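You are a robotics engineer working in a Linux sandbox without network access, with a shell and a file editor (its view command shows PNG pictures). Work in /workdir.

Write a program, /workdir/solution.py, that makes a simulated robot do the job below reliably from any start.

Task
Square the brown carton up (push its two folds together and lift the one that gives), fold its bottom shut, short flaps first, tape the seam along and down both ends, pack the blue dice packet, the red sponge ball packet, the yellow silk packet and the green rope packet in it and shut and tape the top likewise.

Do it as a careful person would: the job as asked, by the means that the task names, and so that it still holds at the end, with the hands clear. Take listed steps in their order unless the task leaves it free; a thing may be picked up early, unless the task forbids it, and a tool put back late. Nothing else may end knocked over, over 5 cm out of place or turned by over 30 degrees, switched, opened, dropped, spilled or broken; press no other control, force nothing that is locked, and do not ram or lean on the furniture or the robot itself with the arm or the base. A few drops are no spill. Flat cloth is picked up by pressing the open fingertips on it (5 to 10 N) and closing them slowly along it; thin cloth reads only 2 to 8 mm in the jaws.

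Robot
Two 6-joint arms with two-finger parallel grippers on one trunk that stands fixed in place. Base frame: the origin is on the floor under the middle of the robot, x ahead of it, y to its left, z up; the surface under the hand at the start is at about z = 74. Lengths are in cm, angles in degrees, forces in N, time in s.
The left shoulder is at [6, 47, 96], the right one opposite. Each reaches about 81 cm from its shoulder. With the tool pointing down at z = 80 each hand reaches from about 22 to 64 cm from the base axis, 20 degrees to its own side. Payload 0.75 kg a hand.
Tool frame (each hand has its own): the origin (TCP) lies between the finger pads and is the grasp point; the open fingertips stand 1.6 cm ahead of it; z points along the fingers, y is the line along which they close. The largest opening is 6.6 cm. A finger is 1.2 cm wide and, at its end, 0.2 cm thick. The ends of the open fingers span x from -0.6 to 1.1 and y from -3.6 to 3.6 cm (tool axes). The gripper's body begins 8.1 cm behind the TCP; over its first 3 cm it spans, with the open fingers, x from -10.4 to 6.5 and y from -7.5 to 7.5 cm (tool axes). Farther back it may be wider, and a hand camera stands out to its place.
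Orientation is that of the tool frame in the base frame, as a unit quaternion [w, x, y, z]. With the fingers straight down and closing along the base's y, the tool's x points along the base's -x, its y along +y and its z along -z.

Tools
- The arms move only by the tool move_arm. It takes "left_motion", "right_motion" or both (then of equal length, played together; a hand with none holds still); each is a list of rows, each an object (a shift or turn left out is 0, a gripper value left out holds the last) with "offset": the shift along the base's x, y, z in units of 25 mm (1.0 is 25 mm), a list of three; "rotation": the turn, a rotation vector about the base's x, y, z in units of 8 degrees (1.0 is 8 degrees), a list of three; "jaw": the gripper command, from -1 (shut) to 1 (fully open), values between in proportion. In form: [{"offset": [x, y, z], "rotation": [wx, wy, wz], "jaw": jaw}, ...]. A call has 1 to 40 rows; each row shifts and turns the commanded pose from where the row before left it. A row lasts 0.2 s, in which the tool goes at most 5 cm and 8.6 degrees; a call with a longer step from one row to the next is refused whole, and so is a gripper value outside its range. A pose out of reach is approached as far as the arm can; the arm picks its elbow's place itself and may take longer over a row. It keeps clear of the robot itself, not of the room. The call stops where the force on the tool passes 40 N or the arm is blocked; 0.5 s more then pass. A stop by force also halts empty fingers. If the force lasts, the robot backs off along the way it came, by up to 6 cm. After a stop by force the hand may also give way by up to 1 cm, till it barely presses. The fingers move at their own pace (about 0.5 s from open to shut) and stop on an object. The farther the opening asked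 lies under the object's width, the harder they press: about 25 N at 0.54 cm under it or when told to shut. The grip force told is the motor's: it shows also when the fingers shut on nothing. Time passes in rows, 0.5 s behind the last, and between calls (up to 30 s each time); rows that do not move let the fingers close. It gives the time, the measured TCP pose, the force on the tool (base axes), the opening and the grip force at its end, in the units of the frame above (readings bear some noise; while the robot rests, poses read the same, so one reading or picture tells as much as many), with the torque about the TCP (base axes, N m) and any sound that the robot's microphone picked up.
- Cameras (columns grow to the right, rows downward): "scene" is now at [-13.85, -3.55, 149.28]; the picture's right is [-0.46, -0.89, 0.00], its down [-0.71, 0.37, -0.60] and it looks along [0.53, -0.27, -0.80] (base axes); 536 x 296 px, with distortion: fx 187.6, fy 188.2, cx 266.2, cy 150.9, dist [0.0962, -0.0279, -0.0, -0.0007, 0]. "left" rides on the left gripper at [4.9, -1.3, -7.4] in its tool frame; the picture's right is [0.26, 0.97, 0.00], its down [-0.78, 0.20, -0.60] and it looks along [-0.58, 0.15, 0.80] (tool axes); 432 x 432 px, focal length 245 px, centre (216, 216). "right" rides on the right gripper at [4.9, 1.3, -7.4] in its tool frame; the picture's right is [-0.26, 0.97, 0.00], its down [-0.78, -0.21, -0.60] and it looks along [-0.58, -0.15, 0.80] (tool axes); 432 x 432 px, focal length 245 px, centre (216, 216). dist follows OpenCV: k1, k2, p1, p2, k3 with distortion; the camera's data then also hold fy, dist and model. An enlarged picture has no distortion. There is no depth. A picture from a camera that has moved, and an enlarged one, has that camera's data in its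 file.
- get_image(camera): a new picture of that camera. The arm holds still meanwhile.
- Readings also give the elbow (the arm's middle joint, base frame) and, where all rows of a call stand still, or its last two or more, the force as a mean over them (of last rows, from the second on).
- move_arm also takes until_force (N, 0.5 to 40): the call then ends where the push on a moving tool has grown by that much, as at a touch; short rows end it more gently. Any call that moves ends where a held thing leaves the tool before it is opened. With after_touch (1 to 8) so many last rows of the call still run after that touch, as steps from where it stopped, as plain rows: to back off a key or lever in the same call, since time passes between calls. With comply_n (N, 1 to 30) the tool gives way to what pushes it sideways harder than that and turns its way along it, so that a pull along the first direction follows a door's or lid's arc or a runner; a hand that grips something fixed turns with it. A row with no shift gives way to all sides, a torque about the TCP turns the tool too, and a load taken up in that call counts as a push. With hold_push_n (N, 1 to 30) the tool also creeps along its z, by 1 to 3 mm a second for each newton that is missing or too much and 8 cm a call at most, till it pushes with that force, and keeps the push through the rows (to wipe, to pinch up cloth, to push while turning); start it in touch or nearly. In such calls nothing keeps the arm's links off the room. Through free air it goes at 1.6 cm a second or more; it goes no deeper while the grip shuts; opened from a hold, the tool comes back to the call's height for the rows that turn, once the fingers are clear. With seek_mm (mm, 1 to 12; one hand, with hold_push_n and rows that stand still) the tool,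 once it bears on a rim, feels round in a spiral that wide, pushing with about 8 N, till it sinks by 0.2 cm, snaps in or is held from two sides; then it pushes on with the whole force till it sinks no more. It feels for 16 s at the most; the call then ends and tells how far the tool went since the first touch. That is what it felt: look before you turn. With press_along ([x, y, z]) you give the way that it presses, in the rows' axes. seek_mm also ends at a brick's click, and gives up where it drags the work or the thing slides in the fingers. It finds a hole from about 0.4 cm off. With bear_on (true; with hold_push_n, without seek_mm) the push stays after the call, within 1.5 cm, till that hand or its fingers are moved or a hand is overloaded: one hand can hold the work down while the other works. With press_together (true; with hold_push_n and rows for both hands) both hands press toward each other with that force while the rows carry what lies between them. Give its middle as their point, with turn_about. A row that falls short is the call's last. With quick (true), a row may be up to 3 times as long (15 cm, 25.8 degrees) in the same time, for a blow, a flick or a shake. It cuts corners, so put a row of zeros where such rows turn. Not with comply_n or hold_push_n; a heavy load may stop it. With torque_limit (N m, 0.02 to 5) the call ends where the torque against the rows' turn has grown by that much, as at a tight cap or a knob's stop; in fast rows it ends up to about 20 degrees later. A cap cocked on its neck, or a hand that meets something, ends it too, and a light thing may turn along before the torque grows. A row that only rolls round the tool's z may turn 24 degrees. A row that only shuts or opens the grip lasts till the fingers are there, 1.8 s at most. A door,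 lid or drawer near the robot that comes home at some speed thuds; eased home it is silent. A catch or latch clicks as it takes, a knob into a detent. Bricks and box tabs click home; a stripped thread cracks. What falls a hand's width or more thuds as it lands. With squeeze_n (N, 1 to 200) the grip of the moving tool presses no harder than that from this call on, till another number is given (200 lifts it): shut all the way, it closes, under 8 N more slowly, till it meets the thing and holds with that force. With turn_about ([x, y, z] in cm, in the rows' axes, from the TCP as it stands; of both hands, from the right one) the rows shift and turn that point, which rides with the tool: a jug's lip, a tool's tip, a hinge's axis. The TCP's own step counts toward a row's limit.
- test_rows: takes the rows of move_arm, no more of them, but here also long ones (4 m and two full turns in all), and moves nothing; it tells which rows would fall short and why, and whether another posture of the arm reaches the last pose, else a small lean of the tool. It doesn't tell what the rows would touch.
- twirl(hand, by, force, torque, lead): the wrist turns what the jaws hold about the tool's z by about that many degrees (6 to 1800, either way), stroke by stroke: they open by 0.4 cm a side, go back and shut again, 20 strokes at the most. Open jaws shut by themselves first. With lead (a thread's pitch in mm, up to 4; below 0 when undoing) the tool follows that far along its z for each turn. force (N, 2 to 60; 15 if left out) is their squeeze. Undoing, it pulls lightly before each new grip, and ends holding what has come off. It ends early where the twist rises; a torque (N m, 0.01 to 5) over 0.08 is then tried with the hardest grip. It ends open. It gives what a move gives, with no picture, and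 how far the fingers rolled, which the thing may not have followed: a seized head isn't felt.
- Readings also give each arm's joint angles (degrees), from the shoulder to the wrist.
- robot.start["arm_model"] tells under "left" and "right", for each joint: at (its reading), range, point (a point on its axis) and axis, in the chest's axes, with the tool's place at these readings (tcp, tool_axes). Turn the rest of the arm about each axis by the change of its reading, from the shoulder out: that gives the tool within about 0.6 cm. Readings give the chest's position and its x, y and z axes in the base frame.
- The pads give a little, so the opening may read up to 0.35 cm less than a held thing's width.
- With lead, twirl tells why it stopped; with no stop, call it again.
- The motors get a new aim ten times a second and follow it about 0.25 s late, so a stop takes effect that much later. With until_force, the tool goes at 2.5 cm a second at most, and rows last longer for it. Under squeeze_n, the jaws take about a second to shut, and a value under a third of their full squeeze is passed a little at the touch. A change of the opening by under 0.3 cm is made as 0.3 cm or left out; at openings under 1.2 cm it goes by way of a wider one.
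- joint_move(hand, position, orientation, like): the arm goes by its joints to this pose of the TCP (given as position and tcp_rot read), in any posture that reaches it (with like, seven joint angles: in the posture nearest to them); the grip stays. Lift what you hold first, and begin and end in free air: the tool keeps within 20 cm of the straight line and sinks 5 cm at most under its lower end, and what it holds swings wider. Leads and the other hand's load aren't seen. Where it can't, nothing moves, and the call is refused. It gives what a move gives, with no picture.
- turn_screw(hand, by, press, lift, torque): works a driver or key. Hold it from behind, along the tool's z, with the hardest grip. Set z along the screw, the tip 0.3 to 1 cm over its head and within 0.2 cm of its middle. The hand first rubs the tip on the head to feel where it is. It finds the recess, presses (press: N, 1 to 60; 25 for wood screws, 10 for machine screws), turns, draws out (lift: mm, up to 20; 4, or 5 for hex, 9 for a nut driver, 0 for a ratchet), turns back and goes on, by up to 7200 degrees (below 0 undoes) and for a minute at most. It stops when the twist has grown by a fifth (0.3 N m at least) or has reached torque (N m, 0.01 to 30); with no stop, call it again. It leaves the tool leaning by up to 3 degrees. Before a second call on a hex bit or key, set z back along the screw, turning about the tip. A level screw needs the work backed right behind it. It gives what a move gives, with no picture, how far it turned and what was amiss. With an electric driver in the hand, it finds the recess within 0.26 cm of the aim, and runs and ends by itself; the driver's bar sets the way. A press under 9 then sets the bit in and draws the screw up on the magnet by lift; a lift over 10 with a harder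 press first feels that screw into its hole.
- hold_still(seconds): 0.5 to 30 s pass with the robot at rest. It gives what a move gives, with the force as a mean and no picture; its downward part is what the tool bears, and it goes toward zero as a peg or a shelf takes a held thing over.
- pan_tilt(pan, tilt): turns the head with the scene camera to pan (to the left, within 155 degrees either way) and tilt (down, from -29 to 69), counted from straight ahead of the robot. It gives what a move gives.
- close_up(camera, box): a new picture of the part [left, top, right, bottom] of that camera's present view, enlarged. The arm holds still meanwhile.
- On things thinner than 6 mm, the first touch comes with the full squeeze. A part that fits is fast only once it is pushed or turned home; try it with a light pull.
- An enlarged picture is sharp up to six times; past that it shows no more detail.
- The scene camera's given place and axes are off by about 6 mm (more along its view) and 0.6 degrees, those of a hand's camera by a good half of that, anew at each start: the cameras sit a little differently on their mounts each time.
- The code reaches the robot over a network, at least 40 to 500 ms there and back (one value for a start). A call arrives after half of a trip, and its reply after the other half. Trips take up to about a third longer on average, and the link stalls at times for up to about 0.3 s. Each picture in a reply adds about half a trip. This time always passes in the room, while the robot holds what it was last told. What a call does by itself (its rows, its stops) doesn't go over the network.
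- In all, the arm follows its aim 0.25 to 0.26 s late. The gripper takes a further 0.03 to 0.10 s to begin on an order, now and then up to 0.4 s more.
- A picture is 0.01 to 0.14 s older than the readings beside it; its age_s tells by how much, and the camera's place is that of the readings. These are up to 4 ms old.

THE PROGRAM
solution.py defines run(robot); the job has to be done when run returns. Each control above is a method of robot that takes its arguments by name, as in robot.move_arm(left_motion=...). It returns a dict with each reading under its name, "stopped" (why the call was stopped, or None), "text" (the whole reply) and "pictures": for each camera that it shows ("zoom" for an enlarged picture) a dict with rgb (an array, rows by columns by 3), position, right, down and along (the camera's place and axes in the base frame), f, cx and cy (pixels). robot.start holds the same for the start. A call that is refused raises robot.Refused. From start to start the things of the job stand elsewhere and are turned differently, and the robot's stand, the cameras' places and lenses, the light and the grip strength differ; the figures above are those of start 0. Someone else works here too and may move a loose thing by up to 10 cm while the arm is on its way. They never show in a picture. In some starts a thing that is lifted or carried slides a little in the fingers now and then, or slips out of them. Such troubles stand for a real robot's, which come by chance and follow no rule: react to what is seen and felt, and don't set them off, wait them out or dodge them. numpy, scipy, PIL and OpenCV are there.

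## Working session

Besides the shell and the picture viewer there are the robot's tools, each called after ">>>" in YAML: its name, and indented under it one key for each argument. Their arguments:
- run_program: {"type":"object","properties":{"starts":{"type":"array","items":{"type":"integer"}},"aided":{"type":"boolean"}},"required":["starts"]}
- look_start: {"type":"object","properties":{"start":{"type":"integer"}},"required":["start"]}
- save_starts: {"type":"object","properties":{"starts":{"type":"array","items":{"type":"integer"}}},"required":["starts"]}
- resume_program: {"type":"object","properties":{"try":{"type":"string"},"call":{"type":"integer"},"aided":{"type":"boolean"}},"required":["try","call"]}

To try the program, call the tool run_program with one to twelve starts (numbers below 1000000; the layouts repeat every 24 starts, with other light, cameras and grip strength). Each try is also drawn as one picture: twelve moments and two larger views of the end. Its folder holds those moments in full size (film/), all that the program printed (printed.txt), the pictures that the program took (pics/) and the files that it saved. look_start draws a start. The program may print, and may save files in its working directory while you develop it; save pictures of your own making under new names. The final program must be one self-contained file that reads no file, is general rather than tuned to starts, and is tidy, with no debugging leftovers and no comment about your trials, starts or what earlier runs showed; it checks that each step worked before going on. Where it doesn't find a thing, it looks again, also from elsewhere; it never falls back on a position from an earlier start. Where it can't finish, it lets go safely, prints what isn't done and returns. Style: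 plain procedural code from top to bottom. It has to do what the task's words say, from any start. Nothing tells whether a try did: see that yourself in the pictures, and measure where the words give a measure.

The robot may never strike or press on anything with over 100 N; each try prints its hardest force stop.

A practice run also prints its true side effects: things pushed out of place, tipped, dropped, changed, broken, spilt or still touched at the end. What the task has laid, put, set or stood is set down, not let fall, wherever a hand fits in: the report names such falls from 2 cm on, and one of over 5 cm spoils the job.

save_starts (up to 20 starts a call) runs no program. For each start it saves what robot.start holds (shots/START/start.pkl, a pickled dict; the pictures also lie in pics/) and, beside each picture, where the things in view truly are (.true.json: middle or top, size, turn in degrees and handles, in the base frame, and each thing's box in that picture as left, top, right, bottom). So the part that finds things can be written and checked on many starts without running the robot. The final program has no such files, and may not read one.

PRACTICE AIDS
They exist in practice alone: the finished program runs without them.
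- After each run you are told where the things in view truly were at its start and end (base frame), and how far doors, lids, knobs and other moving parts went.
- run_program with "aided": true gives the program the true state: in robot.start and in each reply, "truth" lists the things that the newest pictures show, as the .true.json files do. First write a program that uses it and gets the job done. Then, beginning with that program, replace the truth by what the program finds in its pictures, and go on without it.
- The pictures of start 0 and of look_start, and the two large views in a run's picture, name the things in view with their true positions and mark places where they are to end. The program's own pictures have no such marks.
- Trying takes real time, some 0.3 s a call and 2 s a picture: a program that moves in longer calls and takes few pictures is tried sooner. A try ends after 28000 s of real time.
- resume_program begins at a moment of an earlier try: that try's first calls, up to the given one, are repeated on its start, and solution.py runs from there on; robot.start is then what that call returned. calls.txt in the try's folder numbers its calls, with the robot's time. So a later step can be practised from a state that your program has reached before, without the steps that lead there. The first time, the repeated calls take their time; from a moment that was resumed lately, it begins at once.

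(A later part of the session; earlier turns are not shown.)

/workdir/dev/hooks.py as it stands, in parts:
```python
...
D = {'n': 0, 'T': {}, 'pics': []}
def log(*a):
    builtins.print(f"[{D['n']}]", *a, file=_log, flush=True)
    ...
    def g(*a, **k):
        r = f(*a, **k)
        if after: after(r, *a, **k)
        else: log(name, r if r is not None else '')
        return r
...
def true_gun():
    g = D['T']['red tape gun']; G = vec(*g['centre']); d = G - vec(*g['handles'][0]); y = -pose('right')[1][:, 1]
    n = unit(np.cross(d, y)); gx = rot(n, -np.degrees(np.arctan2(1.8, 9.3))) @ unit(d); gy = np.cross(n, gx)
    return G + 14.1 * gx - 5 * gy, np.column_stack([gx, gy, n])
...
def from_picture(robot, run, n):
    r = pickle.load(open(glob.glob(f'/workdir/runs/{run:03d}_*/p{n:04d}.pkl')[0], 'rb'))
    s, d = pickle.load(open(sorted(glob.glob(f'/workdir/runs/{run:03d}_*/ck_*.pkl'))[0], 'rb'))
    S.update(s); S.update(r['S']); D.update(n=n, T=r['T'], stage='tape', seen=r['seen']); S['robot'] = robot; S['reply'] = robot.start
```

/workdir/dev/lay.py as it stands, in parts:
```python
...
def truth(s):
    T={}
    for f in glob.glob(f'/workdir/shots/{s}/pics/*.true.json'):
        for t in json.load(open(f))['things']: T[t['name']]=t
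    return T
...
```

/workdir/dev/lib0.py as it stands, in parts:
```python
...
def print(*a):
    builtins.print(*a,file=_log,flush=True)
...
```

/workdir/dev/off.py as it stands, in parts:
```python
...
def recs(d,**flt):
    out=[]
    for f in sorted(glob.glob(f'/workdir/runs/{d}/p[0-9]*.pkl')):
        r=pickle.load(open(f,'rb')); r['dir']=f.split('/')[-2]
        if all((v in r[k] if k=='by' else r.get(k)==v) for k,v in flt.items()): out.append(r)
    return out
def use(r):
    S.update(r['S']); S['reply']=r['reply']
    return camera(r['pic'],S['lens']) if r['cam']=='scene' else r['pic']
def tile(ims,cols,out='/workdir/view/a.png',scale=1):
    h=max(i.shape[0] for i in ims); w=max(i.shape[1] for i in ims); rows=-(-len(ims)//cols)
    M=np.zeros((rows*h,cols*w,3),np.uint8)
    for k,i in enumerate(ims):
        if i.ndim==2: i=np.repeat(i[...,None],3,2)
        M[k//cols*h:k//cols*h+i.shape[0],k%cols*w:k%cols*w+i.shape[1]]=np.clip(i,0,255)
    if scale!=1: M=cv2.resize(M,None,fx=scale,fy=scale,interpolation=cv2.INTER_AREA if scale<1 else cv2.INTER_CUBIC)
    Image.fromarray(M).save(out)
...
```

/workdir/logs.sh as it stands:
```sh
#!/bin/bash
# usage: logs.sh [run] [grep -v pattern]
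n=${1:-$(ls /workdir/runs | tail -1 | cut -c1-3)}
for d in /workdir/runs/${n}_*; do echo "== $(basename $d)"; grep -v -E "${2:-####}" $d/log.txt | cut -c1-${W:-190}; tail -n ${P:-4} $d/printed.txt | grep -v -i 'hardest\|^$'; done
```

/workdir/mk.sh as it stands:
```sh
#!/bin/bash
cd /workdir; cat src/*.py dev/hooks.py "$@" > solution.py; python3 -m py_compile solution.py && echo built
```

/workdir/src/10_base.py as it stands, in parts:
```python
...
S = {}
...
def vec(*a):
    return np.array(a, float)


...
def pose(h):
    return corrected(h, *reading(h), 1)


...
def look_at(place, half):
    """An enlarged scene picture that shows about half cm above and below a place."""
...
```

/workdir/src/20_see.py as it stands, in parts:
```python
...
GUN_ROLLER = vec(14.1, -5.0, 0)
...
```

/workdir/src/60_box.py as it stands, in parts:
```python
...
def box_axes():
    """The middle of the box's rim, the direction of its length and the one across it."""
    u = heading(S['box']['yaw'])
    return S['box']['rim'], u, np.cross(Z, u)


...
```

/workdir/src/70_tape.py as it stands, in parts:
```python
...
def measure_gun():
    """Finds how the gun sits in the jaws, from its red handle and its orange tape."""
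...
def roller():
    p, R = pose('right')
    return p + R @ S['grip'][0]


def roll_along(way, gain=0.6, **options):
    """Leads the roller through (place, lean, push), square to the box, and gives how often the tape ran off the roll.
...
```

```bash
cd /workdir && cat src/20_see.py src/50_flat.py dev/off.py
```

```text
# ---------------------------------------------------------------- finding things in pictures

# Length, width and height of each packet.
PACKETS = {'blue': (8.5, 4.2, 2.8), 'red': (7.8, 4.6, 3.8), 'yellow': (11, 3.6, 2.4), 'green': (9.5, 4, 3.4)}
TRAY_FLOOR = TABLE + 0.6


def block(x, y, z):
    return np.array([(a, b, c) for a in x for b in y for c in z], float)


def drum(x, y, radius, z):
    return np.array([vec(x, y, c) + heading(a) * radius for a in range(0, 360, 15) for c in z])


# The tape gun in its own axes: x from the handle to the roller, z along the roll's axis.
GUN_HANDLE = block((-15.35, -3.3), (-2.9, -0.7), (-1.5, 1.5))
GUN_HUB = drum(3.5, 0.75, 3.7, (2.5,))
GUN_ROLL = drum(3.5, 0.75, 5.5, (-2.4, 2.4))
GUN_ROLLER = vec(14.1, -5.0, 0)
GUN_TAPE = np.vstack([drum(14.1, -5.0, 1.25, (-2.4, 2.4)), block((7.6,), (4.4,), (-2.4, 2.4))])
GUN_HEIGHT = TABLE + 2.9


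def colours(rgb):
    """Maps of what each pixel of a picture looks like, mostly from 0 to 1."""
    logs = np.log(cv2.GaussianBlur(rgb.astype(np.float32), (0, 0), 0.7) + 4)
    r, b = logs[..., 0] - logs[..., 1], logs[..., 2] - logs[..., 1]
    light = np.log(rgb.astype(np.float32).sum(-1) + 12)

    def over(v, width=0.2):
        return np.clip(0.5 + v / width, 0, 1)

    wood = S.get('wood', vec(0.24, -0.45))
    unlike = np.hypot(r - wood[0], b - wood[1])
    return {'blue': over(-0.1 - r) * over(b - 0.25),
            'red': over(r - 0.68),
            'yellow': over(-0.95 - b, 0.4) * over(0.38 - r, 0.1),
            'green': over(-0.22 - r) * over(-0.1 - b),
            'orange': over(r - wood[0] - 0.1, 0.1) * over(wood[1] - 0.15 - b, 0.15),
            'robot': over(0.25 - np.hypot(r, b), 0.1) * over(S.get('glow', 5.8) - 0.5 - light),
            'other': np.clip(unlike / 0.25, 0, 1),
            'card': np.clip((r + b - wood.sum()) / 0.07, -1, 2) * over(0.2 - unlike, 0.1),
            'slot': np.clip(cv2.morphologyEx(light, cv2.MORPH_BLACKHAT, np.ones((11, 11))) / 0.5, 0, 1),
            'light': light, 'r': r, 'b': b}


def sample(image, uv):
    return ndimage.map_coordinates(image, [uv[..., 1], uv[..., 0]], order=1, mode='nearest')


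def plan_view(cam, image, middle, half, cell):
    """A map of the picture laid out on the level plane through middle: rows along x, columns along y."""
    x, y = np.mgrid[-half[0]:half[0] + 1, -half[1]:half[1] + 1] * cell
    uv = project(cam, middle + np.stack([x, y, 0 * x], -1)).astype(np.float32)
    return cv2.remap(np.float32(image), uv[..., 0], uv[..., 1], cv2.INTER_LINEAR, borderMode=cv2.BORDER_REPLICATE)


def match(cam, model, middle, reach, yaws, cell):
    """The place near middle and the turn at which a model fits a picture best, and how well.

    The model lists (map, weight, convex solids): inside the solids' outline that map is high.
    """
    maps = colours(cam['rgb'])
    size = max(np.linalg.norm(s, axis=1).max() for _, _, solids in model for s in solids)
    half = int(1.2 * size / cell) + 10
    span = (np.ones(2) * reach / cell).astype(int)
    views = [plan_view(cam, maps[name], middle, span + half, cell) for name, _, _ in model]
    best = None, None, -np.inf
    for yaw in yaws:
        score = 0
        for view, (_, weight, solids) in zip(views, model):
            mask = np.zeros((2 * half + 1,) * 2, np.uint8)
            for solid in solids:
                rays = middle + solid @ rot(Z, yaw).T - cam['place']
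                shadow = cam['place'] + rays * (middle[2] - cam['place'][2]) / rays[:, 2:] - middle
                corners = np.round((shadow[:, 1::-1] / cell + half) * 16).astype(np.int32)
                cv2.fillConvexPoly(mask, cv2.convexHull(corners), 255, cv2.LINE_AA, 4)
            mask = mask.astype(np.float32) / 255
            band = mask - cv2.GaussianBlur(mask, (0, 0), 4)
            score = score + cv2.matchTemplate(view, band, cv2.TM_CCORR) * weight / (band * mask).sum()
        if score.max() > best[2]:
            at = np.unravel_index(score.argmax(), score.shape) - span
            best = middle + vec(*at, 0) * cell, float(yaw), float(score.max())
    return best


def silhouette(cam, solids):
    """How much of each pixel some convex solids cover."""
    mask = np.zeros(cam['rgb'].shape[:2], np.uint8)
    for solid in solids:
        corners = np.round(project(cam, solid) * 16).astype(np.int32)
        cv2.fillConvexPoly(mask, cv2.convexHull(corners), 255, cv2.LINE_AA, 4)
    return mask.astype(np.float32) / 255


def climb(score, x, steps, rounds=9):
    """Goes uphill from x in random directions, in steps that shrink from round to round."""
    chance, best = np.random.default_rng(0), score(x)
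    for size in np.geomspace(1, 0.06, rounds):
        for _ in range(14 * len(x)):
            step = chance.normal(size=len(x)) * steps * size * (chance.random(len(x)) < 0.6)
            for trial in (x + step, x - step):
                value = score(trial)
                if value > best:
                    x, best = trial, value
                    break
    return x, best


def locate(model, middle, reach, yaws, half, least):
    """Finds a model in a wide picture and measures it in a close one. None if it is not there."""
    cam = look_at(middle, min(34, half + 0.6 * np.max(reach)))
    place, yaw, _ = match(cam, model, middle, reach, yaws, 0.4)
    place, yaw, _ = match(cam, model, place, 3, yaw + np.arange(-9, 10, 3), 0.2)
    if np.max(reach) > 6:
        cam = look_at(place, half)
    place, yaw, score = match(cam, model, place, 1.5, yaw + np.arange(-4, 4.1, 1), 0.12)
    return (place, yaw) if score > least else None


def flat_model():
    slots = [block((-3.75, -3.25), (5.1 * s, 12.4 * s), (0.4,)) for s in (1, -1)]
    crease = block((-3.75, -3.25), (-4.5, 4.5), (0.4,))
    sheet = block((-18.5, 18.5), (-12.45, 12.45), (-0.5, 0))
    return [('card', 0.6, [sheet]), ('slot', 0.5, slots), ('slot', -0.3, [crease])]


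def gun_model():
    return [('red', 0.7, [GUN_HANDLE, GUN_HUB]), ('orange', 0.3, [GUN_ROLL])]


def packet_model(name):
    return [(name, 1, [block(*[(-v / 2, v / 2) for v in PACKETS[name]])])]


def tray_model():
    return [('other', 1, [block((-9.9, 9.9), (-12.9, 12.9), (0,))])]


def find_flat():
    """The middle of the flat carton and the heading from its left fold to its right one."""
    return locate(flat_model(), vec(45, -18, TABLE + 0.7), (18, 28), range(0, 360, 6), 19, 0.3)


def find_gun():
    return locate(gun_model(), vec(47, -42, GUN_HEIGHT), (22, 28), range(0, 360, 10), 14, 0.4)


def find_packet(name, middle, reach, floor):
    """A packet's middle and the heading of its length."""
    middle = level(middle, floor + PACKETS[name][2] / 2)
    return locate(packet_model(name), middle, reach, range(0, 180, 12), 10, 0.3)


def find_table_edge(cam):
    """The x at which the table's top begins."""
    middle = vec(30, -20, TABLE)
    maps = colours(cam['rgb'])
    other, light = (np.median(plan_view(cam, maps[k], middle, (24, 40), 0.5), axis=1) for k in ('other', 'light'))
    off = np.flatnonzero((other > 0.7) | (light < np.median(light[-10:]) - 0.6))
    return middle[0] + 0.5 * (off[-1] - 23) if len(off) else middle[0] - 12


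RIM_UPSIDE_DOWN = TABLE + 17.6
RIM_UPRIGHT = TABLE + 10.3


# ---------------------------------------------------------------- making room

def outline(place, yaw, x, y):
    """Points round a level rectangle."""
    corners = np.array([(x[0], y[0], 0), (x[1], y[0], 0), (x[1], y[1], 0), (x[0], y[1], 0)], float)
    sides = [np.linspace(a, b, 12, endpoint=False) for a, b in zip(corners, np.roll(corners, -1, 0))]
    return place + np.vstack(sides) @ rot(Z, yaw).T


def gun_points(place, yaw):
    return place + np.vstack([GUN_ROLL, GUN_HANDLE, GUN_ROLLER, GUN_ROLLER / 2]) @ rot(Z, yaw).T


def clearance(points, place, yaw, half):
    """How far the nearest point lies outside a level rectangle; below 0 inside it."""
    over = np.abs((points - place) @ rot(Z, yaw))[:, :2] - half
    return (np.linalg.norm(np.maximum(over, 0), axis=1) + np.minimum(over.max(1), 0)).min()


def survey():
    """Finds the table's edge, the packets, the tray and the gun."""
    cam = look_at(vec(45, -15, TABLE), 34)
    maps = colours(cam['rgb'])
    S['wood'] = vec(*[np.median(plan_view(cam, maps[k], vec(45, -25, TABLE), (30, 80), 0.5)) for k in 'rb'])
    S['edge'] = find_table_edge(cam)
    S['gun'] = S['gun home'] = insist('the tape gun', find_gun)
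    S['packets'] = {name: insist(f'the {name} packet', find_packet, name, vec(46, 10, 0), (24, 26), TRAY_FLOOR)
                    for name in PACKETS}
    middle = level(np.mean([place for place, _ in S['packets'].values()], 0), TRAY_FLOOR)
    yaw = S['packets']['yellow'][1] + np.arange(-18, 19, 6)
    S['tray place'] = insist('the tray', locate, tray_model(), middle, 5, yaw, 16, 0.1)
    S['tray'] = outline(*S['tray place'], (-10.5, 10.5), (-13.5, 13.5))


def insist(what, find, *args):
    """Looks for a thing, and once more with the hands out of the way."""
    found = find(*args)
    if found is None:
        park(*[h for h in HANDS if h not in S['busy']])
        found = find(*args)
    if found is None:
        raise Trouble(f'I cannot find {what}')
    return found


def slide_gun(goal, goal_yaw):
    """Slides the tape gun over the table by its handle."""
    for _ in range(3):
        place, yaw = S['gun'] = insist('the tape gun', find_gun)
        if norm(place - goal) < 1.5 and abs(wrap(yaw - goal_yaw)) < 8:
            return

        def grip(t):
            a = yaw + wrap(goal_yaw - yaw) * t
            return place + (goal - place) * t + rot(Z, a) @ vec(-7, -1.8, 0), tilted(heading(a), 0)

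        travel(right=raised(grip(0), 12) + (6.0,))
        come_down(6, right=grip(0))
        jaws('right', 0, 4)
        if gap('right') > 1:
            follow(right=[grip(t) for t in (0.3, 0.6, 0.9, 1, 1)], mask=FLAT, step=1)
        jaws('right', 6)
        relax('right')
        park('right')
    S['gun'] = insist('the tape gun', find_gun)


def make_room():
    """Slides the gun to the right where the carton needs its place or the wrist could not take it."""
    place, yaw = S['gun']
    place = vec(np.clip(place[0], 42, 56), min(place[1], S['tray'][:, 1].min() - 52), place[2])
    S['gun rest'] = place, bearing(place - shoulder('right')) + 22
    if norm(place - S['gun'][0]) > 2 or not -8 < wrap(yaw - S['gun rest'][1]) < 25:
        slide_gun(*S['gun rest'])
    S['gun rest'] = S['gun']


# ---------------------------------------------------------------- squaring the carton up

FLAT_HALF = vec(18.6, 12.5)


def fold_finger(u, tilt):
    """Axes of a hand at a fold: it closes along u and leans that way, with the camera's mount out of the way."""
    return pointing(u * sind(tilt) - Z * cosd(tilt), np.cross(u, Z))


def flat_penalty(place, yaw, things, packets):
    """How badly a flat carton at this place suits the hands that square it up; 0 is good."""
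    u = heading(yaw)
    fold = level(place - u * 18.6, TABLE)
    faults = [1.5 - clearance(things, place, yaw, FLAT_HALF),
              -clearance(things, place, yaw, (21.5, 4.5)),
              -clearance(packets, fold, yaw, (7.5, 12.5)),
              strain('left', *tool_at(fold + u, fold_finger(u, 27))) + 1,
              S['edge'] + 6.5 - fold[0], 35 - fold[0], fold[0] - S['edge'] - 25,
              (abs(wrap(yaw + 90)) - 8) / 4]
    return np.maximum(faults, 0).sum()


def drag_flat(place, yaw, goal, goal_yaw, things):
    """Drags the flat carton under the open fingertips. It only turns while it slides, so the way zigzags."""
    turn = np.clip(wrap(goal_yaw - yaw), -110, 110)
    roll = wrap(yaw + turn / 2 + 90, 180, 20) - yaw - turn / 2
    legs = int(abs(turn) / 10) + 1
    way = []
    for k in range(legs + 1):
        p, a = place + (goal - place) * k / legs, yaw + turn * k / legs
        if 0 < k < legs:
            p = max((p + vec(2.5 * (-1) ** k, d, 0) for d in (0, -1, 1, -2, 2, -4, 4, -6, 6)),
                    key=lambda q: min(2, clearance(things, q, a, FLAT_HALF)))
        way.append(tool_at(level(p, TABLE + 1), tilted(heading(a + roll), 0)))
    travel(right=raised(way[0], 9) + (6.6,))
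    come_down(right=raised(way[0], 1))
    height = aim('right')[0][2] - way[0][0][2]
    follow(right=[raised(w, height) for w in way[:1] + way + way[-1:]], mask=FLAT, gain=0.5, cap=2,
           step=0.8, turn=3, still=3, hold_push_n=8)
    park('right')


def place_flat():
    """Brings the flat carton to where both hands reach its folds."""
    things = np.vstack([S['tray'], gun_points(*S['gun'])])
    packets = np.vstack([outline(p, a, (-PACKETS[n][0] / 2, PACKETS[n][0] / 2), (-2, 2))
                         for n, (p, a) in S['packets'].items()])
    place, yaw = insist('the flat carton', find_flat)
    goals = [(vec(x, y, place[2]), a) for x in range(34, 48) for y in range(-38, -8) for a in (-94, -89, -84)]
    goal, goal_yaw = min(goals, key=lambda g: 0.005 * norm(g[0] - place) + sum(
        flat_penalty(g[0] + vec(d, d, 0), g[1], things, packets) for d in (-0.7, 0.7)))
    for _ in range(5):
        if flat_penalty(place, yaw, things, packets) < flat_penalty(goal, goal_yaw, things, packets) + 0.6:
            break
        drag_flat(place, yaw, goal, goal_yaw, things)
        place, yaw = insist('the flat carton', find_flat)
    return place, yaw


def push_folds(place, yaw, squeeze):
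    """Pushes the two folds together, lifts the right one and bends the tube past square, as it springs back.

    The carton only gives when it is pushed between its two layers. So each hand leans on the table
    with one edge of its fingertips, which holds the other edge at the height of the fold.
    Gives the middle of the tube, or None if it stayed flat.
    """
    u = heading(yaw)
    edges = {'left': TIPS - vec(0, 0.2, 0), 'right': TIPS + vec(0, 1.2, 0)}

    def tip(h):
        return pose(h)[0] + pose(h)[1] @ edges[h]

    def span():
        return norm(tip('right') - tip('left'))

    left = tool_at(level(place - u * 19.8, TABLE), fold_finger(u, 27), edges['left'])
    right = tool_at(level(place + u * 20.2, TABLE + 0.9), fold_finger(u, -22), edges['right'])
    travel(left=raised(left, 12) + (0,), right=raised(right, 12) + (2.0,))
    come_down(left=raised(left, 1.8), right=raised(right, 1.8))
    touch_down('left', 3.5, 12)
    touch_down('right', 3.5, 20)
    shift(left=-Z * 0.5, step=0.5)
    for _ in range(6):
        if (tip('left') - place) @ u > -18.8:
            break
        shift(left=u * 0.8, step=0.4, still=1)
    for _ in range(14):
        if force('right') @ u > squeeze or span() < 35:
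            break
        shift(right=-u * 0.7, step=0.4, still=1)
    hinges = {'left': tip('left') + u * 22.3, 'right': level(tip('right') - u * 15, TABLE + 0.3)}
    flat, lag = span(), (pose('right')[0] - aim('right')[0]) @ u
    DBG('squeezed', flat, lag)

    def right_at(slope, radius):
        spot = hinges['right'] + (u * cosd(slope) + Z * sind(slope)) * radius
        return tool_at(spot, fold_finger(u, np.interp(slope, (38, 84), (-22, -12))), edges['right'])

    def left_at(slope, radius, tilt):
        spot = hinges['left'] + (Z * sind(slope) - u * cosd(slope)) * radius
        return tool_at(spot, fold_finger(u, tilt), edges['left'])

    def both(*points):
        return {'left': [left_at(*w[:3]) for w in points], 'right': [right_at(*w[3:]) for w in points]}

    move(right=[raised(aim('right'), 3.5), right_at(28, 14.4 - lag / 2), right_at(41, 13.8)], step=0.5)
    DBG(40, flat - span())
    gave = flat > 35 and 0.45 < flat - span() < 3.5
    if gave:
        follow(**both((6, 21.3, 29, 46, 14.1), (9, 21.3, 40, 54, 14.3), (15, 21.6, 52, 68, 14.5),
                      (22, 21.8, 58, 84, 14.7), (29, 22, 60, 97, 14.8), (34, 22, 62, 105, 14.8)),
               mask=Z, cap=2.5, step=0.6, turn=2)
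        DBG(135, span())
        call('hold_still', seconds=8)
        move(**both((28, 22.3, 58, 95, 15), (17, 22.3, 52, 86, 15), (9, 22.3, 41, 80, 15.2), (4, 22.8, 32, 72, 17)),
             step=0.8, turn=3)
        DBG('back')
    else:
        move(right=[right_at(a, 14.5) for a in (25, 12, 4)], step=0.8)
    shift(left=Z - u * 2.5, right=u * 2, step=0.8)
    shift(left=Z * 12 - u * 8, right=Z * 3 + u * 3)
    park(*HANDS)
    return level(hinges['right'] - u * 11.2, TABLE) if gave else None
# offline helpers
import sys,glob,pickle,os,io
sys.path.insert(0,'/workdir/dev')
for _f in sorted(glob.glob('/workdir/src/*.py')): exec(compile(open(_f).read(),_f,'exec'))
np.set_printoptions(precision=2,suppress=True,linewidth=200)
from PIL import Image
def recs(d,**flt):
    out=[]
    for f in sorted(glob.glob(f'/workdir/runs/{d}/p[0-9]*.pkl')):
        r=pickle.load(open(f,'rb')); r['dir']=f.split('/')[-2]
        if all((v in r[k] if k=='by' else r.get(k)==v) for k,v in flt.items()): out.append(r)
    return out
def use(r):
    S.update(r['S']); S['reply']=r['reply']
    return camera(r['pic'],S['lens']) if r['cam']=='scene' else r['pic']
def tile(ims,cols,out='/workdir/view/a.png',scale=1):
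    h=max(i.shape[0] for i in ims); w=max(i.shape[1] for i in ims); rows=-(-len(ims)//cols)
    M=np.zeros((rows*h,cols*w,3),np.uint8)
    for k,i in enumerate(ims):
        if i.ndim==2: i=np.repeat(i[...,None],3,2)
        M[k//cols*h:k//cols*h+i.shape[0],k%cols*w:k%cols*w+i.shape[1]]=np.clip(i,0,255)
    if scale!=1: M=cv2.resize(M,None,fx=scale,fy=scale,interpolation=cv2.INTER_AREA if scale<1 else cv2.INTER_CUBIC)
    Image.fromarray(M).save(out)
def line(im,cam,P,col=(0,255,0),closed=False,k=1):
    uv=project(cam,np.array(P))*k+(k-1)/2
    cv2.polylines(im,[np.round(uv*16).astype(np.int32)],closed,col,1,cv2.LINE_AA,4)
def text(im,s,col=(255,255,0),at=(3,12)):
    cv2.putText(im,str(s),at,cv2.FONT_HERSHEY_SIMPLEX,.42,col,1,cv2.LINE_AA)

def offcal(R):
    global look_at
    keep=look_at; views=[]
    for r in R:
        h=r['tag'] if r['tag'] in HANDS else None
        if 'sight' in r['by']: h=min(HANDS,key=lambda h:abs(r['reply'][h+'_position'][2]-89))
        if h:
            cam=use(r); look_at=lambda *a:cam; views.append(sight(h))
    look_at=keep
    return fit_errors(views)

def tgun(r):
    g = r['T']['red tape gun']; G = vec(*g['centre']); d = G - vec(*g['handles'][0]); y = -pose('right')[1][:, 1]
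    n = unit(np.cross(d, y)); gx = rot(n, -np.degrees(np.arctan2(1.8, 9.3))) @ unit(d); gy = np.cross(n, gx)
    return G, np.column_stack([gx, gy, n])
```

```bash
cd /workdir && ls runs | tail -15 && python3 - <<'E'
import sys; sys.path.insert(0,'dev')
from off import *
R=recs('087*'); r=R[-1]
for n,t in r['T'].items(): print(n,{k:v for k,v in t.items() if k not in('name','box')})
E
cat > dev/x1.py <<'E'
def run(robot):
    from_picture(robot,87,924); D['dbg']=0
    see_box()
    rim,u,w=box_axes(); D['at']=rim; B=np.column_stack([u,w,Z])
    for off in (1.6,0.8,0,-0.8,-1.6):
        at=lambda a,h: rim+u*a+Z*h+w*off
        L=8; push=2
        roll_along([(at(15.5,3),L,0)]*2); measure_gun()
        roll_along([(at(15, z), L, 0) for z in (0, -2.5, -4.5, -5.3)])
        roll_along([(at(12.6, -5.3), L, k) for k in (1, -0.1, -push/2, -push)]); s=''
        for z in (-4,-2.6,-1.2):
            n=roll_along([(at(12.6, z), L, -push)]); look_at(at(12,6),15); g=D['T']['red tape gun']; c,G=true_gun()
            s+=f" | {n} {(c-rim)@B} est {(roller()-rim)@B} t{g['tilt']} y{g['yaw']:.0f}"
        log(off,s,D['T']['brown carton']['centre'])
        S['lag']-=u*(S['lag']@u); S['lag']-=w*(S['lag']@w)
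        roll_along([(at(15,-1),L,0),(at(16,5),L,0),(at(16,11),L,0)],gain=0)
E
./mk.sh dev/x1.py
```

```text
078_start4
079_start4
080_start4
081_start4
082_start4
083_start4
084_start4
085_start4
086_start4
087_start4
088_start4
089_start4
090_start4
091_start4
092_start4
blue dice packet {'centre': [42.5, -20.5, 76.1], 'size': [8.5, 4.2, 2.8], 'yaw': -17.0, 'tilt': 0, 'foot_top_z': [74.7, 77.5]}
brown carton inside {'top': [38.5, -14.8, 74.8], 'size': [20.8, 13.8], 'yaw': 164.0}
red sponge ball packet {'centre': [34.1, -10.7, 76.6], 'size': [7.8, 4.6, 3.8], 'yaw': 160.0, 'tilt': 0, 'foot_top_z': [74.7, 78.5]}
yellow silk packet {'centre': [43.1, -13.9, 75.9], 'size': [11.0, 3.6, 2.4], 'yaw': -20.0, 'tilt': 0, 'foot_top_z': [74.7, 77.1]}
green rope packet {'centre': [32.9, -17.4, 76.4], 'size': [9.5, 4.0, 3.4], 'yaw': 158.0, 'tilt': 0, 'foot_top_z': [74.7, 78.1]}
red tape gun {'centre': [12.6, -23.8, 103.2], 'size': [30.7, 12.5, 5.8], 'yaw': -18.0, 'tilt': 86, 'foot_top_z': [88.5, 118.0], 'handles': [[4.7, -21.3, 107.9]]}
brown carton left bottom flap {'centre': [45.4, -17.0, 74.5], 'handles': [[43.3, -13.9, 74.5]], 'moves': 'turns', 'axis': [0.28, 0.96, 0.0], 'pivot': [49.1, -18.1, 74.6], 'now': 89.7, 'shut_open': [90.0, 0.0]}
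brown carton front bottom flap {'centre': [37.3, -18.6, 74.2], 'handles': [[41.6, -16.8, 74.2]], 'moves': 'turns', 'axis': [0.96, -0.29, 0.0], 'pivot': [36.2, -22.3, 74.2], 'now': 90.0, 'shut_open': [90.0, 0.0]}
red t-shirt {'centre': [59.4, 42.7, 79.0], 'corners': [[49.1, 33.2, 75.9], [68.9, 34.7, 74.8], [71.2, 47.2, 75.4], [50.9, 51.4, 81.4]], 'top_z': 88.5, 'own_corners': [[55.1, 32.8, 74.6], [56.9, 36.0, 74.5], [63.4, 33.0, 77.4], [61.9, 33.0, 74.8]], 'lies_open': 0.12, 'neck': [61.6, 48.5, 82.3]}
washing basket {'centre': [60.0, 43.0, 78.2], 'size': [30.0, 23.0, 8.5], 'yaw': -180.0, 'tilt': 0, 'foot_top_z': [74.0, 82.5]}
brown carton back bottom flap {'centre': [39.5, -11.2, 74.2], 'handles': [[35.2, -13.0, 74.2]], 'moves': 'turns', 'axis': [-0.96, 0.29, 0.0], 'pivot': [40.6, -7.6, 74.2], 'now': 90.0, 'shut_open': [90.0, 0.0]}
stock tray {'centre': [48.5, 13.8, 74.6], 'size': [21.0, 27.0, 1.3], 'yaw': 1.0, 'tilt': 0, 'foot_top_z': [74.0, 75.3]}
brown carton left top flap {'centre': [45.4, -17.0, 83.9], 'handles': [[42.6, -16.2, 83.8]], 'moves': 'turns', 'axis': [-0.28, -0.96, 0.0], 'pivot': [49.1, -18.1, 83.9], 'now': 90.7, 'shut_open': [90.0, 0.0]}
brown carton front top flap {'centre': [37.3, -18.6, 84.3], 'handles': [[38.2, -15.8, 84.3]], 'moves': 'turns', 'axis': [-0.96, 0.29, 0.0], 'pivot': [36.2, -22.3, 84.3], 'now': 90.0, 'shut_open': [90.0, 0.0]}
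brown carton back top flap {'centre': [39.5, -11.2, 84.3], 'handles': [[38.6, -14.1, 84.3]], 'moves': 'turns', 'axis': [0.96, -0.29, 0.0], 'pivot': [40.5, -7.5, 84.3], 'now': 90.4, 'shut_open': [90.0, 0.0]}
brown carton left wall {'centre': [49.1, -18.1, 79.2], 'moves': 'turns', 'axis': [0.0, 0.0, -1.0], 'pivot': [51.0, -10.9, 79.2], 'now': 89.7, 'shut_open': [90.0, 0.0]}
brown carton back wall {'centre': [40.5, -7.5, 79.2], 'moves': 'turns', 'axis': [0.0, 0.0, -1.0], 'pivot': [29.9, -4.6, 79.2], 'now': 90.3, 'shut_open': [90.0, 0.0]}
brown carton {'centre': [36.2, -22.3, 79.2], 'size': [22.0, 10.1, 0.4], 'yaw': 163.0, 'tilt': 90, 'foot_top_z': [74.2, 84.3]}
carton leaflet {'centre': [74.7, -12.8, 87.3], 'size': [42.0, 19.3, 26.5], 'yaw': -89.0, 'tilt': 0, 'foot_top_z': [74.0, 100.5]}
brown carton right bottom flap {'centre': [31.3, -12.8, 74.5], 'handles': [[33.5, -16.0, 74.5]], 'moves': 'turns', 'axis': [-0.28, -0.96, 0.0], 'pivot': [27.7, -11.7, 74.6], 'now': 89.7, 'shut_open': [90.0, 0.0]}
brown carton right wall {'centre': [27.7, -11.7, 79.2], 'moves': 'turns', 'axis': [0.0, 0.0, -1.0], 'pivot': [25.7, -19.0, 79.2], 'now': 89.7, 'shut_open': [90.0, 0.0]}
brown carton right top flap {'centre': [31.3, -12.8, 83.9], 'handles': [[34.2, -13.6, 83.9]], 'moves': 'turns', 'axis': [0.28, 0.96, 0.0], 'pivot': [27.7, -11.7, 83.9], 'now': 90.4, 'shut_open': [90.0, 0.0]}
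built
```

>>> resume_program:
  try: "087_start4"
  call: 924
  aided: true

```text
start 4: the program ran to its end; ended at 1739 s after 101 calls; force stops 0; side effects: post carton back top is still touched; post carton front top is still touched; post gun is still touched; picture: runs/093_start4/film.png
truly, at the start (base frame, cm): blue dice packet middle [50.9, 4.5, 76.0], turned 3.0 degrees; brown carton inside top [34.7, -18.7, 81.8], turned -8.0 degrees; red sponge ball packet middle [45.3, 11.0, 76.5], turned -2.0 degrees; yellow silk packet middle [50.3, 17.6, 75.8], turned 2.0 degrees; green rope packet middle [46.2, 23.8, 76.3], turned -3.0 degrees; brown carton left bottom flap middle [30.7, -22.3, 74.8], turned to 0.0 degrees (shut 90.0, open 0.0); brown carton front bottom flap middle [34.1, -23.1, 74.2], turned to 0.0 degrees (shut 90.0, open 0.0); brown carton left wall middle [31.8, -13.9, 74.8], turned to 2.0 degrees (shut 90.0, open 0.0); brown carton back bottom flap middle [49.0, -25.1, 75.1], turned to 0.0 degrees (shut 90.0, open 0.0); brown carton back wall middle [50.2, -16.3, 75.1], turned to 178.0 degrees (shut 90.0, open 0.0); brown carton left top flap middle [33.0, -5.4, 74.8], turned to 0.0 degrees (shut 90.0, open 0.0); brown carton front top flap middle [36.5, -5.5, 74.2], turned to 0.0 degrees (shut 90.0, open 0.0); brown carton back top flap middle [51.3, -7.5, 75.1], turned to 0.0 degrees (shut 90.0, open 0.0); red tape gun middle [44.4, -43.8, 76.9], turned 17.0 degrees; stock tray middle [48.3, 14.0, 74.6], turned 0.0 degrees; carton leaflet middle [74.7, -12.8, 87.3], turned -89.0 degrees
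truly, at the end (base frame, cm): brown carton middle [36.2, -22.3, 79.2], turned 163.0 degrees; yellow silk packet middle [43.0, -13.9, 75.9], turned -20.0 degrees; brown carton right top flap middle [31.3, -12.8, 83.8], turned to 92.1 degrees (shut 90.0, open 0.0); brown carton front top flap middle [37.3, -18.6, 84.3], turned to 90.4 degrees (shut 90.0, open 0.0); brown carton back top flap middle [39.4, -11.2, 84.3], turned to 90.5 degrees (shut 90.0, open 0.0); red tape gun middle [55.5, -22.3, 110.6], turned 3.0 degrees; brown carton right wall middle [27.6, -11.7, 79.2], turned to 89.7 degrees (shut 90.0, open 0.0); brown carton left top flap middle [45.4, -17.0, 83.8], turned to 92.3 degrees (shut 90.0, open 0.0); brown carton back wall middle [40.5, -7.5, 79.2], turned to 90.3 degrees (shut 90.0, open 0.0); brown carton left bottom flap middle [45.4, -17.0, 74.5], turned to 89.7 degrees (shut 90.0, open 0.0); brown carton left wall middle [49.1, -18.1, 79.2], turned to 89.7 degrees (shut 90.0, open 0.0); stock tray middle [48.5, 13.8, 74.6], turned 1.0 degrees; carton leaflet middle [74.7, -12.8, 87.3], turned -89.0 degrees
truly, parts that move: brown carton left bottom flap turns from 90 (shut) to 0 (open) degrees: 0 at the start, 0 to 89.7 on the way, 89.7 at the end; brown carton front bottom flap turns from 90 (shut) to 0 (open) degrees: 0 at the start, 0 to 0 on the way, 0 at the end; brown carton left wall turns from 90 (shut) to 0 (open) degrees: 2 at the start, 2 to 89.7 on the way, 89.7 at the end; brown carton back bottom flap turns from 90 (shut) to 0 (open) degrees: 0 at the start, 0 to 0 on the way, 0 at the end; brown carton back wall turns from 90 (shut) to 0 (open) degrees: 178 at the start, 90.3 to 178 on the way, 90.3 at the end; brown carton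 left top flap turns from 90 (shut) to 0 (open) degrees: 0 at the start, 0 to 92.4 on the way, 92.3 at the end; brown carton front top flap turns from 90 (shut) to 0 (open) degrees: 0 at the start, 0 to 90.5 on the way, 90.4 at the end; brown carton back top flap turns from 90 (shut) to 0 (open) degrees: 0 at the start, 0 to 90.5 on the way, 90.5 at the end
```

```bash
cd /workdir && W=330 ./logs.sh 093 NONE
```

```text
== 093_start4
[925] box [ 38.4 -14.9  84.3] -17 [92.4 92.2 90.5 90.5] skew -0 tilt 90 z 79.2
[928] seat [42.8 -0.4 -1.1 -2.8] 80 true tilt 90 est 89.8
[937]   >> heard: snap, rip
[942] 1.6  | 1 [12.6  0.5 -4.4] est [12.4  0.6 -4.4] t89 y-17 | 1 [12.4  0.6 -3. ] est [12.4  0.7 -2.9] t89 y-16 | 1 [12.6  1.  -1.3] est [12.3  1.  -1.3] t89 y-16 [36.2, -22.3, 79.2]
[945]   >> heard: snap
[948] seat [42.6 -0.3 -1.2 -3.5] 82 true tilt 91 est 89.5
[957]   >> heard: snap, rip
[962] 0.8  | 1 [12.4 -0.  -4.3] est [12.6  0.  -4.1] t89 y-14 | 1 [12.5 -0.1 -3.2] est [12.6 -0.1 -3.1] t89 y-16 | 1 [12.4  0.1 -1.5] est [12.5  0.1 -1.3] t89 y-17 [36.2, -22.3, 79.2]
[965]   >> heard: snap
[968] seat [42.6 -0.4 -1.2 -3.9] 84 true tilt 90 est 89.6
[982] 0  | 0 [12.5 -0.8 -4.3] est [12.8 -0.9 -4.2] t89 y-15 | 0 [12.4 -1.  -2.9] est [12.7 -1.  -2.8] t89 y-16 | 0 [12.6 -0.7 -1.6] est [12.6 -0.6 -1.5] t89 y-16 [36.2, -22.3, 79.2]
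[985]   >> heard: snap
[988] seat [42.  -0.5 -1.2 -3.8] 84 true tilt 90 est 89.9
[1002] -0.8  | 0 [12.5 -1.4 -4.3] est [12.7 -1.6 -4.2] t89 y-13 | 0 [12.5 -1.4 -3. ] est [12.7 -1.6 -3. ] t89 y-14 | 0 [12.4 -1.1 -1.4] est [12.6 -1.3 -1.3] t89 y-14 [36.2, -22.3, 79.2]
[1008] seat [41.7 -0.5 -1.2 -3.9] 83 true tilt 90 est 89.9
[1022] -1.6  | 0 [12.4 -1.9 -3.9] est [12.7 -2.3 -3.8] t89 y-12 | 0 [12.4 -2.3 -3.1] est [12.6 -2.5 -3. ] t89 y-14 | 0 [12.5 -1.9 -1.5] est [12.5 -2.3 -1.4] t89 y-15 [36.2, -22.3, 79.2]
```

```bash
cd /workdir && python3 - <<'E'
import sys; sys.path.insert(0,'dev')
from off import *
for r in recs('093*'):
    if 'measure_gun' in r['by'] or r['n']<926: continue
    use(r); rim,u,w=box_axes(); B=np.column_stack([u,w,Z]); g=r['T']['red tape gun']
    print(r['n'],(vec(*g['centre'])-rim)@B,(vec(*g['handles'][0])-rim)@B,g['yaw'],g['tilt'],g['foot_top_z'],'est roller',(roller()-rim)@B,'est centre',(roller()-pose('right')[1]@S['grip'][1]@GUN_ROLLER-rim)@B)
E
```

```text
938 [14.54  0.32 10.4 ] [10.84  0.12 19.1 ] -17.0 89 [78.3, 111.1] est roller [12.4   0.57 -4.36] est centre [14.47  0.73 10.46]
940 [14.42  0.38 11.8 ] [10.71  0.19 20.6 ] -16.0 89 [79.7, 112.5] est roller [12.37  0.72 -2.92] est centre [14.34  0.83 11.91]
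942 [14.43  0.7  13.5 ] [10.62  0.48 22.3 ] -16.0 89 [81.4, 114.2] est roller [12.32  1.03 -1.26] est centre [14.29  1.12 13.57]
958 [14.53 -0.32 10.5 ] [10.95 -0.57 19.3 ] -14.0 89 [78.5, 111.2] est roller [12.6   0.05 -4.15] est centre [14.53  0.1  10.69]
960 [14.43 -0.35 11.6 ] [10.73 -0.54 20.3 ] -16.0 89 [79.5, 112.3] est roller [12.56 -0.11 -3.13] est centre [14.37  0.03 11.72]
962 [14.37 -0.15 13.3 ] [10.67 -0.35 22.1 ] -17.0 89 [81.2, 114.0] est roller [12.52  0.09 -1.33] est centre [14.34  0.24 13.52]
978 [14.57 -1.14 10.5 ] [10.89 -1.43 19.3 ] -15.0 89 [78.4, 111.2] est roller [12.77 -0.88 -4.18] est centre [14.61 -0.79 10.67]
980 [14.38 -1.2  11.9 ] [10.67 -1.39 20.6 ] -16.0 89 [79.8, 112.6] est roller [12.67 -0.97 -2.81] est centre [14.41 -0.84 12.05]
982 [14.42 -0.98 13.2 ] [10.61 -1.2  22.  ] -16.0 89 [81.1, 113.9] est roller [12.59 -0.63 -1.45] est centre [14.35 -0.58 13.4 ]
998 [14.58 -1.87 10.5 ] [10.94 -2.25 19.3 ] -13.0 89 [78.5, 111.2] est roller [12.69 -1.62 -4.15] est centre [14.56 -1.56 10.69]
1000 [14.46 -1.8  11.8 ] [10.78 -2.09 20.5 ] -14.0 89 [79.7, 112.5] est roller [12.67 -1.58 -2.95] est centre [14.5  -1.54 11.89]
1002 [14.37 -1.51 13.4 ] [10.69 -1.8  22.1 ] -14.0 89 [81.3, 114.0] est roller [12.61 -1.31 -1.35] est centre [14.38 -1.24 13.51]
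1018 [14.47 -2.53 10.9 ] [10.85 -3.01 19.6 ] -12.0 89 [78.8, 111.5] est roller [12.69 -2.26 -3.83] est centre [14.52 -2.27 11.02]
1020 [14.41 -2.65 11.7 ] [10.73 -2.94 20.4 ] -14.0 89 [79.6, 112.4] est roller [12.59 -2.47 -3.  ] est centre [14.39 -2.34 11.85]
1022 [14.32 -2.37 13.3 ] [10.55 -2.68 22.  ] -15.0 89 [81.2, 114.1] est roller [12.54 -2.29 -1.44] est centre [14.24 -2.14 13.43]
```

```bash
cd /workdir && cat > dev/x1.py <<'E'
def run(robot):
    from_picture(robot,87,924); D['dbg']=0
    see_box()
    rim,u,w=box_axes(); D['at']=rim; B=np.column_stack([u,w,Z])
    for off in (3.4,2.8,2.2,0.4):
        at=lambda a,h: rim+u*a+Z*h+w*off
        L=8; push=2
        roll_along([(at(15.5,3),L,0)]*2); measure_gun()
        D['dbg']=off<1
        roll_along([(at(15, z), L, 0) for z in (0, -2.5, -4.5, -5.3)])
        roll_along([(at(12.6, -5.3), L, k) for k in (1, -0.1, -push/2, -push)]); s=''
        for z in (-4,-2.6,-1.2):
            n=roll_along([(at(12.6, z), L, -push)]); look_at(at(12,6),15); g=D['T']['red tape gun']; c,G=true_gun()
            s+=f" | {n} {(c-rim)@B} est {(roller()-rim)@B} t{g['tilt']} y{g['yaw']:.0f}"
        log(off,s,D['T']['brown carton']['centre']); D['dbg']=0
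        S['lag']-=u*(S['lag']@u); S['lag']-=w*(S['lag']@w)
        roll_along([(at(15,-1),L,0),(at(16,5),L,0),(at(16,11),L,0)],gain=0)
E
./mk.sh dev/x1.py
```

```text
built
```

>>> resume_program:
  try: "087_start4"
  call: 924
  aided: true

```text
start 4: the program ran to its end; ended at 1710 s after 81 calls; force stops 0; side effects: post carton back top is still touched; post carton front top is still touched; post gun is still touched; picture: runs/094_start4/film.png
truly, at the start (base frame, cm): blue dice packet middle [50.9, 4.5, 76.0], turned 3.0 degrees; brown carton inside top [34.7, -18.7, 81.8], turned -8.0 degrees; red sponge ball packet middle [45.3, 11.0, 76.5], turned -2.0 degrees; yellow silk packet middle [50.3, 17.6, 75.8], turned 2.0 degrees; green rope packet middle [46.2, 23.8, 76.3], turned -3.0 degrees; brown carton left bottom flap middle [30.7, -22.3, 74.8], turned to 0.0 degrees (shut 90.0, open 0.0); brown carton front bottom flap middle [34.1, -23.1, 74.2], turned to 0.0 degrees (shut 90.0, open 0.0); brown carton left wall middle [31.8, -13.9, 74.8], turned to 2.0 degrees (shut 90.0, open 0.0); brown carton back bottom flap middle [49.0, -25.1, 75.1], turned to 0.0 degrees (shut 90.0, open 0.0); brown carton back wall middle [50.2, -16.3, 75.1], turned to 178.0 degrees (shut 90.0, open 0.0); brown carton left top flap middle [33.0, -5.4, 74.8], turned to 0.0 degrees (shut 90.0, open 0.0); brown carton front top flap middle [36.5, -5.5, 74.2], turned to 0.0 degrees (shut 90.0, open 0.0); brown carton back top flap middle [51.3, -7.5, 75.1], turned to 0.0 degrees (shut 90.0, open 0.0); red tape gun middle [44.4, -43.8, 76.9], turned 17.0 degrees; stock tray middle [48.3, 14.0, 74.6], turned 0.0 degrees; carton leaflet middle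 [74.7, -12.8, 87.3], turned -89.0 degrees
truly, at the end (base frame, cm): brown carton middle [36.2, -22.3, 79.2], turned 163.0 degrees; yellow silk packet middle [43.1, -13.9, 75.9], turned -20.0 degrees; brown carton right top flap middle [31.3, -12.8, 83.8], turned to 92.1 degrees (shut 90.0, open 0.0); brown carton front top flap middle [37.3, -18.6, 84.3], turned to 90.5 degrees (shut 90.0, open 0.0); brown carton back top flap middle [39.4, -11.2, 84.3], turned to 90.5 degrees (shut 90.0, open 0.0); red tape gun middle [56.3, -20.8, 110.6], turned 4.0 degrees; brown carton right wall middle [27.6, -11.7, 79.2], turned to 89.7 degrees (shut 90.0, open 0.0); brown carton left top flap middle [45.4, -17.0, 83.8], turned to 92.3 degrees (shut 90.0, open 0.0); brown carton back wall middle [40.5, -7.5, 79.2], turned to 90.3 degrees (shut 90.0, open 0.0); brown carton left bottom flap middle [45.4, -17.0, 74.5], turned to 89.7 degrees (shut 90.0, open 0.0); brown carton left wall middle [49.1, -18.1, 79.2], turned to 89.7 degrees (shut 90.0, open 0.0); stock tray middle [48.5, 13.8, 74.6], turned 1.0 degrees; carton leaflet middle [74.7, -12.8, 87.3], turned -89.0 degrees
truly, parts that move: brown carton left bottom flap turns from 90 (shut) to 0 (open) degrees: 0 at the start, 0 to 89.7 on the way, 89.7 at the end; brown carton front bottom flap turns from 90 (shut) to 0 (open) degrees: 0 at the start, 0 to 0 on the way, 0 at the end; brown carton left wall turns from 90 (shut) to 0 (open) degrees: 2 at the start, 2 to 89.7 on the way, 89.7 at the end; brown carton back bottom flap turns from 90 (shut) to 0 (open) degrees: 0 at the start, 0 to 0 on the way, 0 at the end; brown carton back wall turns from 90 (shut) to 0 (open) degrees: 178 at the start, 90.3 to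 178 on the way, 90.3 at the end; brown carton left top flap turns from 90 (shut) to 0 (open) degrees: 0 at the start, 0 to 92.4 on the way, 92.3 at the end; brown carton front top flap turns from 90 (shut) to 0 (open) degrees: 0 at the start, 0 to 90.5 on the way, 90.5 at the end; brown carton back top flap turns from 90 (shut) to 0 (open) degrees: 0 at the start, 0 to 90.5 on the way, 90.5 at the end
```

```bash
cd /workdir && W=330 ./logs.sh 094 NONE
```

```text
== 094_start4
[925] box [ 38.4 -14.9  84.3] -17 [92.4 92.2 90.5 90.5] skew -0 tilt 90 z 79.2
[928] seat [43.  -0.4 -1.1 -2.5] 76 true tilt 91 est 88.9
[942] 3.4  | 1 [12.4  2.1 -4.5] est [12.3  2.4 -4.4] t89 y-18 | 1 [12.5  2.4 -2.9] est [12.2  2.6 -2.9] t89 y-18 | 0 [12.4  2.7 -1.3] est [12.2  2.9 -1.3] t89 y-17 [36.2, -22.3, 79.2]
[944]   >> heard: snap
[948] seat [42.7 -0.3 -1.1 -3.1] 82 true tilt 90 est 90.0
[957]   >> heard: snap, rip
[962] 2.8  | 1 [12.4  1.8 -4.3] est [12.5  1.9 -4.2] t89 y-16 | 1 [12.4  2.  -3.1] est [12.4  1.8 -3.1] t89 y-17 | 1 [12.4  2.2 -1.5] est [12.4  2.1 -1.4] t89 y-16 [36.2, -22.3, 79.2]
[965]   >> heard: snap
[968] seat [42.7 -0.4 -1.2 -3.6] 83 true tilt 90 est 89.5
[977]   >> heard: snap, rip
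[982] 2.2  | 1 [12.7  1.1 -4.5] est [12.6  1.1 -4.3] t88 y-18 | 1 [12.5  1.3 -2.8] est [12.5  1.3 -2.7] t89 y-17 | 1 [12.4  1.5 -1.5] est [12.5  1.5 -1.4] t89 y-17 [36.2, -22.3, 79.2]
[985]   >> heard: snap
[988] seat [42.3 -0.5 -1.1 -3.9] 85 true tilt 90 est 90.0
[989]  [15.   0.4  0. ] 8 est [15.   0.2  0.1] lag [0.4 0.4 2.4] skew [ 0.2  0.1 -0.6] tw [ 3.4 -3.3  0.2] F[16 12 -3] 
[990]  [15.   0.4 -2.5] 8 est [15.   0.4 -1.6] lag [0.4 0.4 1.8] skew [ 0.6 -0.7  0. ] tw [ 3.1 -2.9  0.2] F[ 8  6 -1] 
[991]  [15.   0.4 -4.5] 8 est [15.3  0.5 -3.2] lag [0.2 0.3 1. ] skew [ 0.9 -1.2  0.1] tw [ 2.5 -2.2  0.2] F[1 1 2] 
[992]  [15.   0.4 -5.3] 8 est [15.1  0.5 -4.7] lag [0.2 0.2 0.7] skew [ 0.6 -0.6  0.1] tw [ 2.1 -1.8  0.1] F[0 0 1] 
[993]  [12.6  0.4 -5.3] 8 est [13.1  0.2 -6.6] lag [0.3 0.3 1.4] skew [-0.7  1.   0.2] tw [ 2.5 -1.8 -0. ] F[13  9 -5] 
[994]  [12.6  0.4 -5.3] 8 est [13.2 -0.1 -6. ] lag [-0.1  0.5  1.9] skew [-0.5  0.   0.5] tw [ 2.9 -1.8 -0.3] F[16 12 -6] 
[995]  [12.6  0.4 -5.3] 8 est [13.1 -0.5 -5.3] lag [-0.7  0.7  1.9] skew [-0.4 -1.3 -0. ] tw [ 3.1 -1.8 -0.3] F[17 10 -7] 
[996]  [12.6  0.4 -5.3] 8 est [12.7 -0.5 -5.2] lag [-1.3  1.   1.8] skew [-0.3 -3.2  0.4] tw [ 3.3 -1.8 -0.6] F[19 10 -6] 
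[997]  [12.6  0.4 -4. ] 8 est [12.7 -0.5 -4.2] lag [-1.6  1.3  1.9] skew [-0.4 -4.4  0.9] tw [ 3.5 -1.8 -1.1] F[ 13   6 -11] 
[999]  [12.6  0.4 -2.6] 8 est [12.7 -0.5 -3. ] lag [-1.9  1.6  2.1] skew [-0.5 -4.6  0.5] tw [ 3.8 -1.8 -1.4] F[  9   1 -12] 
[1001]  [12.6  0.4 -1.2] 8 est [12.7 -0.2 -1.3] lag [-2.1  1.7  2.1] skew [-0.2 -4.8  0.1] tw [ 3.9 -1.8 -1.5] F[  9   2 -13] RIP
[1002] 0.4  | 0 [12.5 -0.4 -4.2] est [12.7 -0.5 -4.2] t89 y-15 | 0 [12.3 -0.4 -3. ] est [12.7 -0.5 -3. ] t89 y-16 | 1 [12.3 -0.  -1.4] est [12.7 -0.2 -1.3] t89 y-15 [36.2, -22.3, 79.2]
[1005]   >> heard: snap
```

```bash
cd /workdir && python3 - <<'E'
import sys,json; sys.path.insert(0,'dev')
from off import *
from lay import truth
for s in (0,4,7):
    T=truth(s); T={t['name']:t for t in T} if isinstance(T,list) else T
    print(T['red tape gun'])
R=[r for r in recs('094*') if 'measure_gun' in r['by']]
ims=[]
for r in R[:2]:
    cam=use(r); im=cv2.resize(cam['rgb'],None,fx=2,fy=2,interpolation=cv2.INTER_CUBIC); ims.append(im)
tile(ims,1)
print(R[0]['pic']['rgb'].shape)
E
```

```text
{'name': 'red tape gun', 'centre': [48.2, -57.3, 76.9], 'size': [30.7, 12.5, 5.8], 'yaw': 7.0, 'tilt': 0, 'foot_top_z': [74.0, 79.8], 'handles': [[39.1, -60.2, 76.9]]}
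{'name': 'red tape gun', 'centre': [44.4, -43.8, 76.9], 'size': [30.7, 12.5, 5.8], 'yaw': 17.0, 'tilt': 0, 'foot_top_z': [74.0, 79.8], 'handles': [[36.0, -48.2, 76.9]]}Traceback (most recent call last):
  File "<stdin>", line 6, in <module>
KeyError: 'red tape gun'
```

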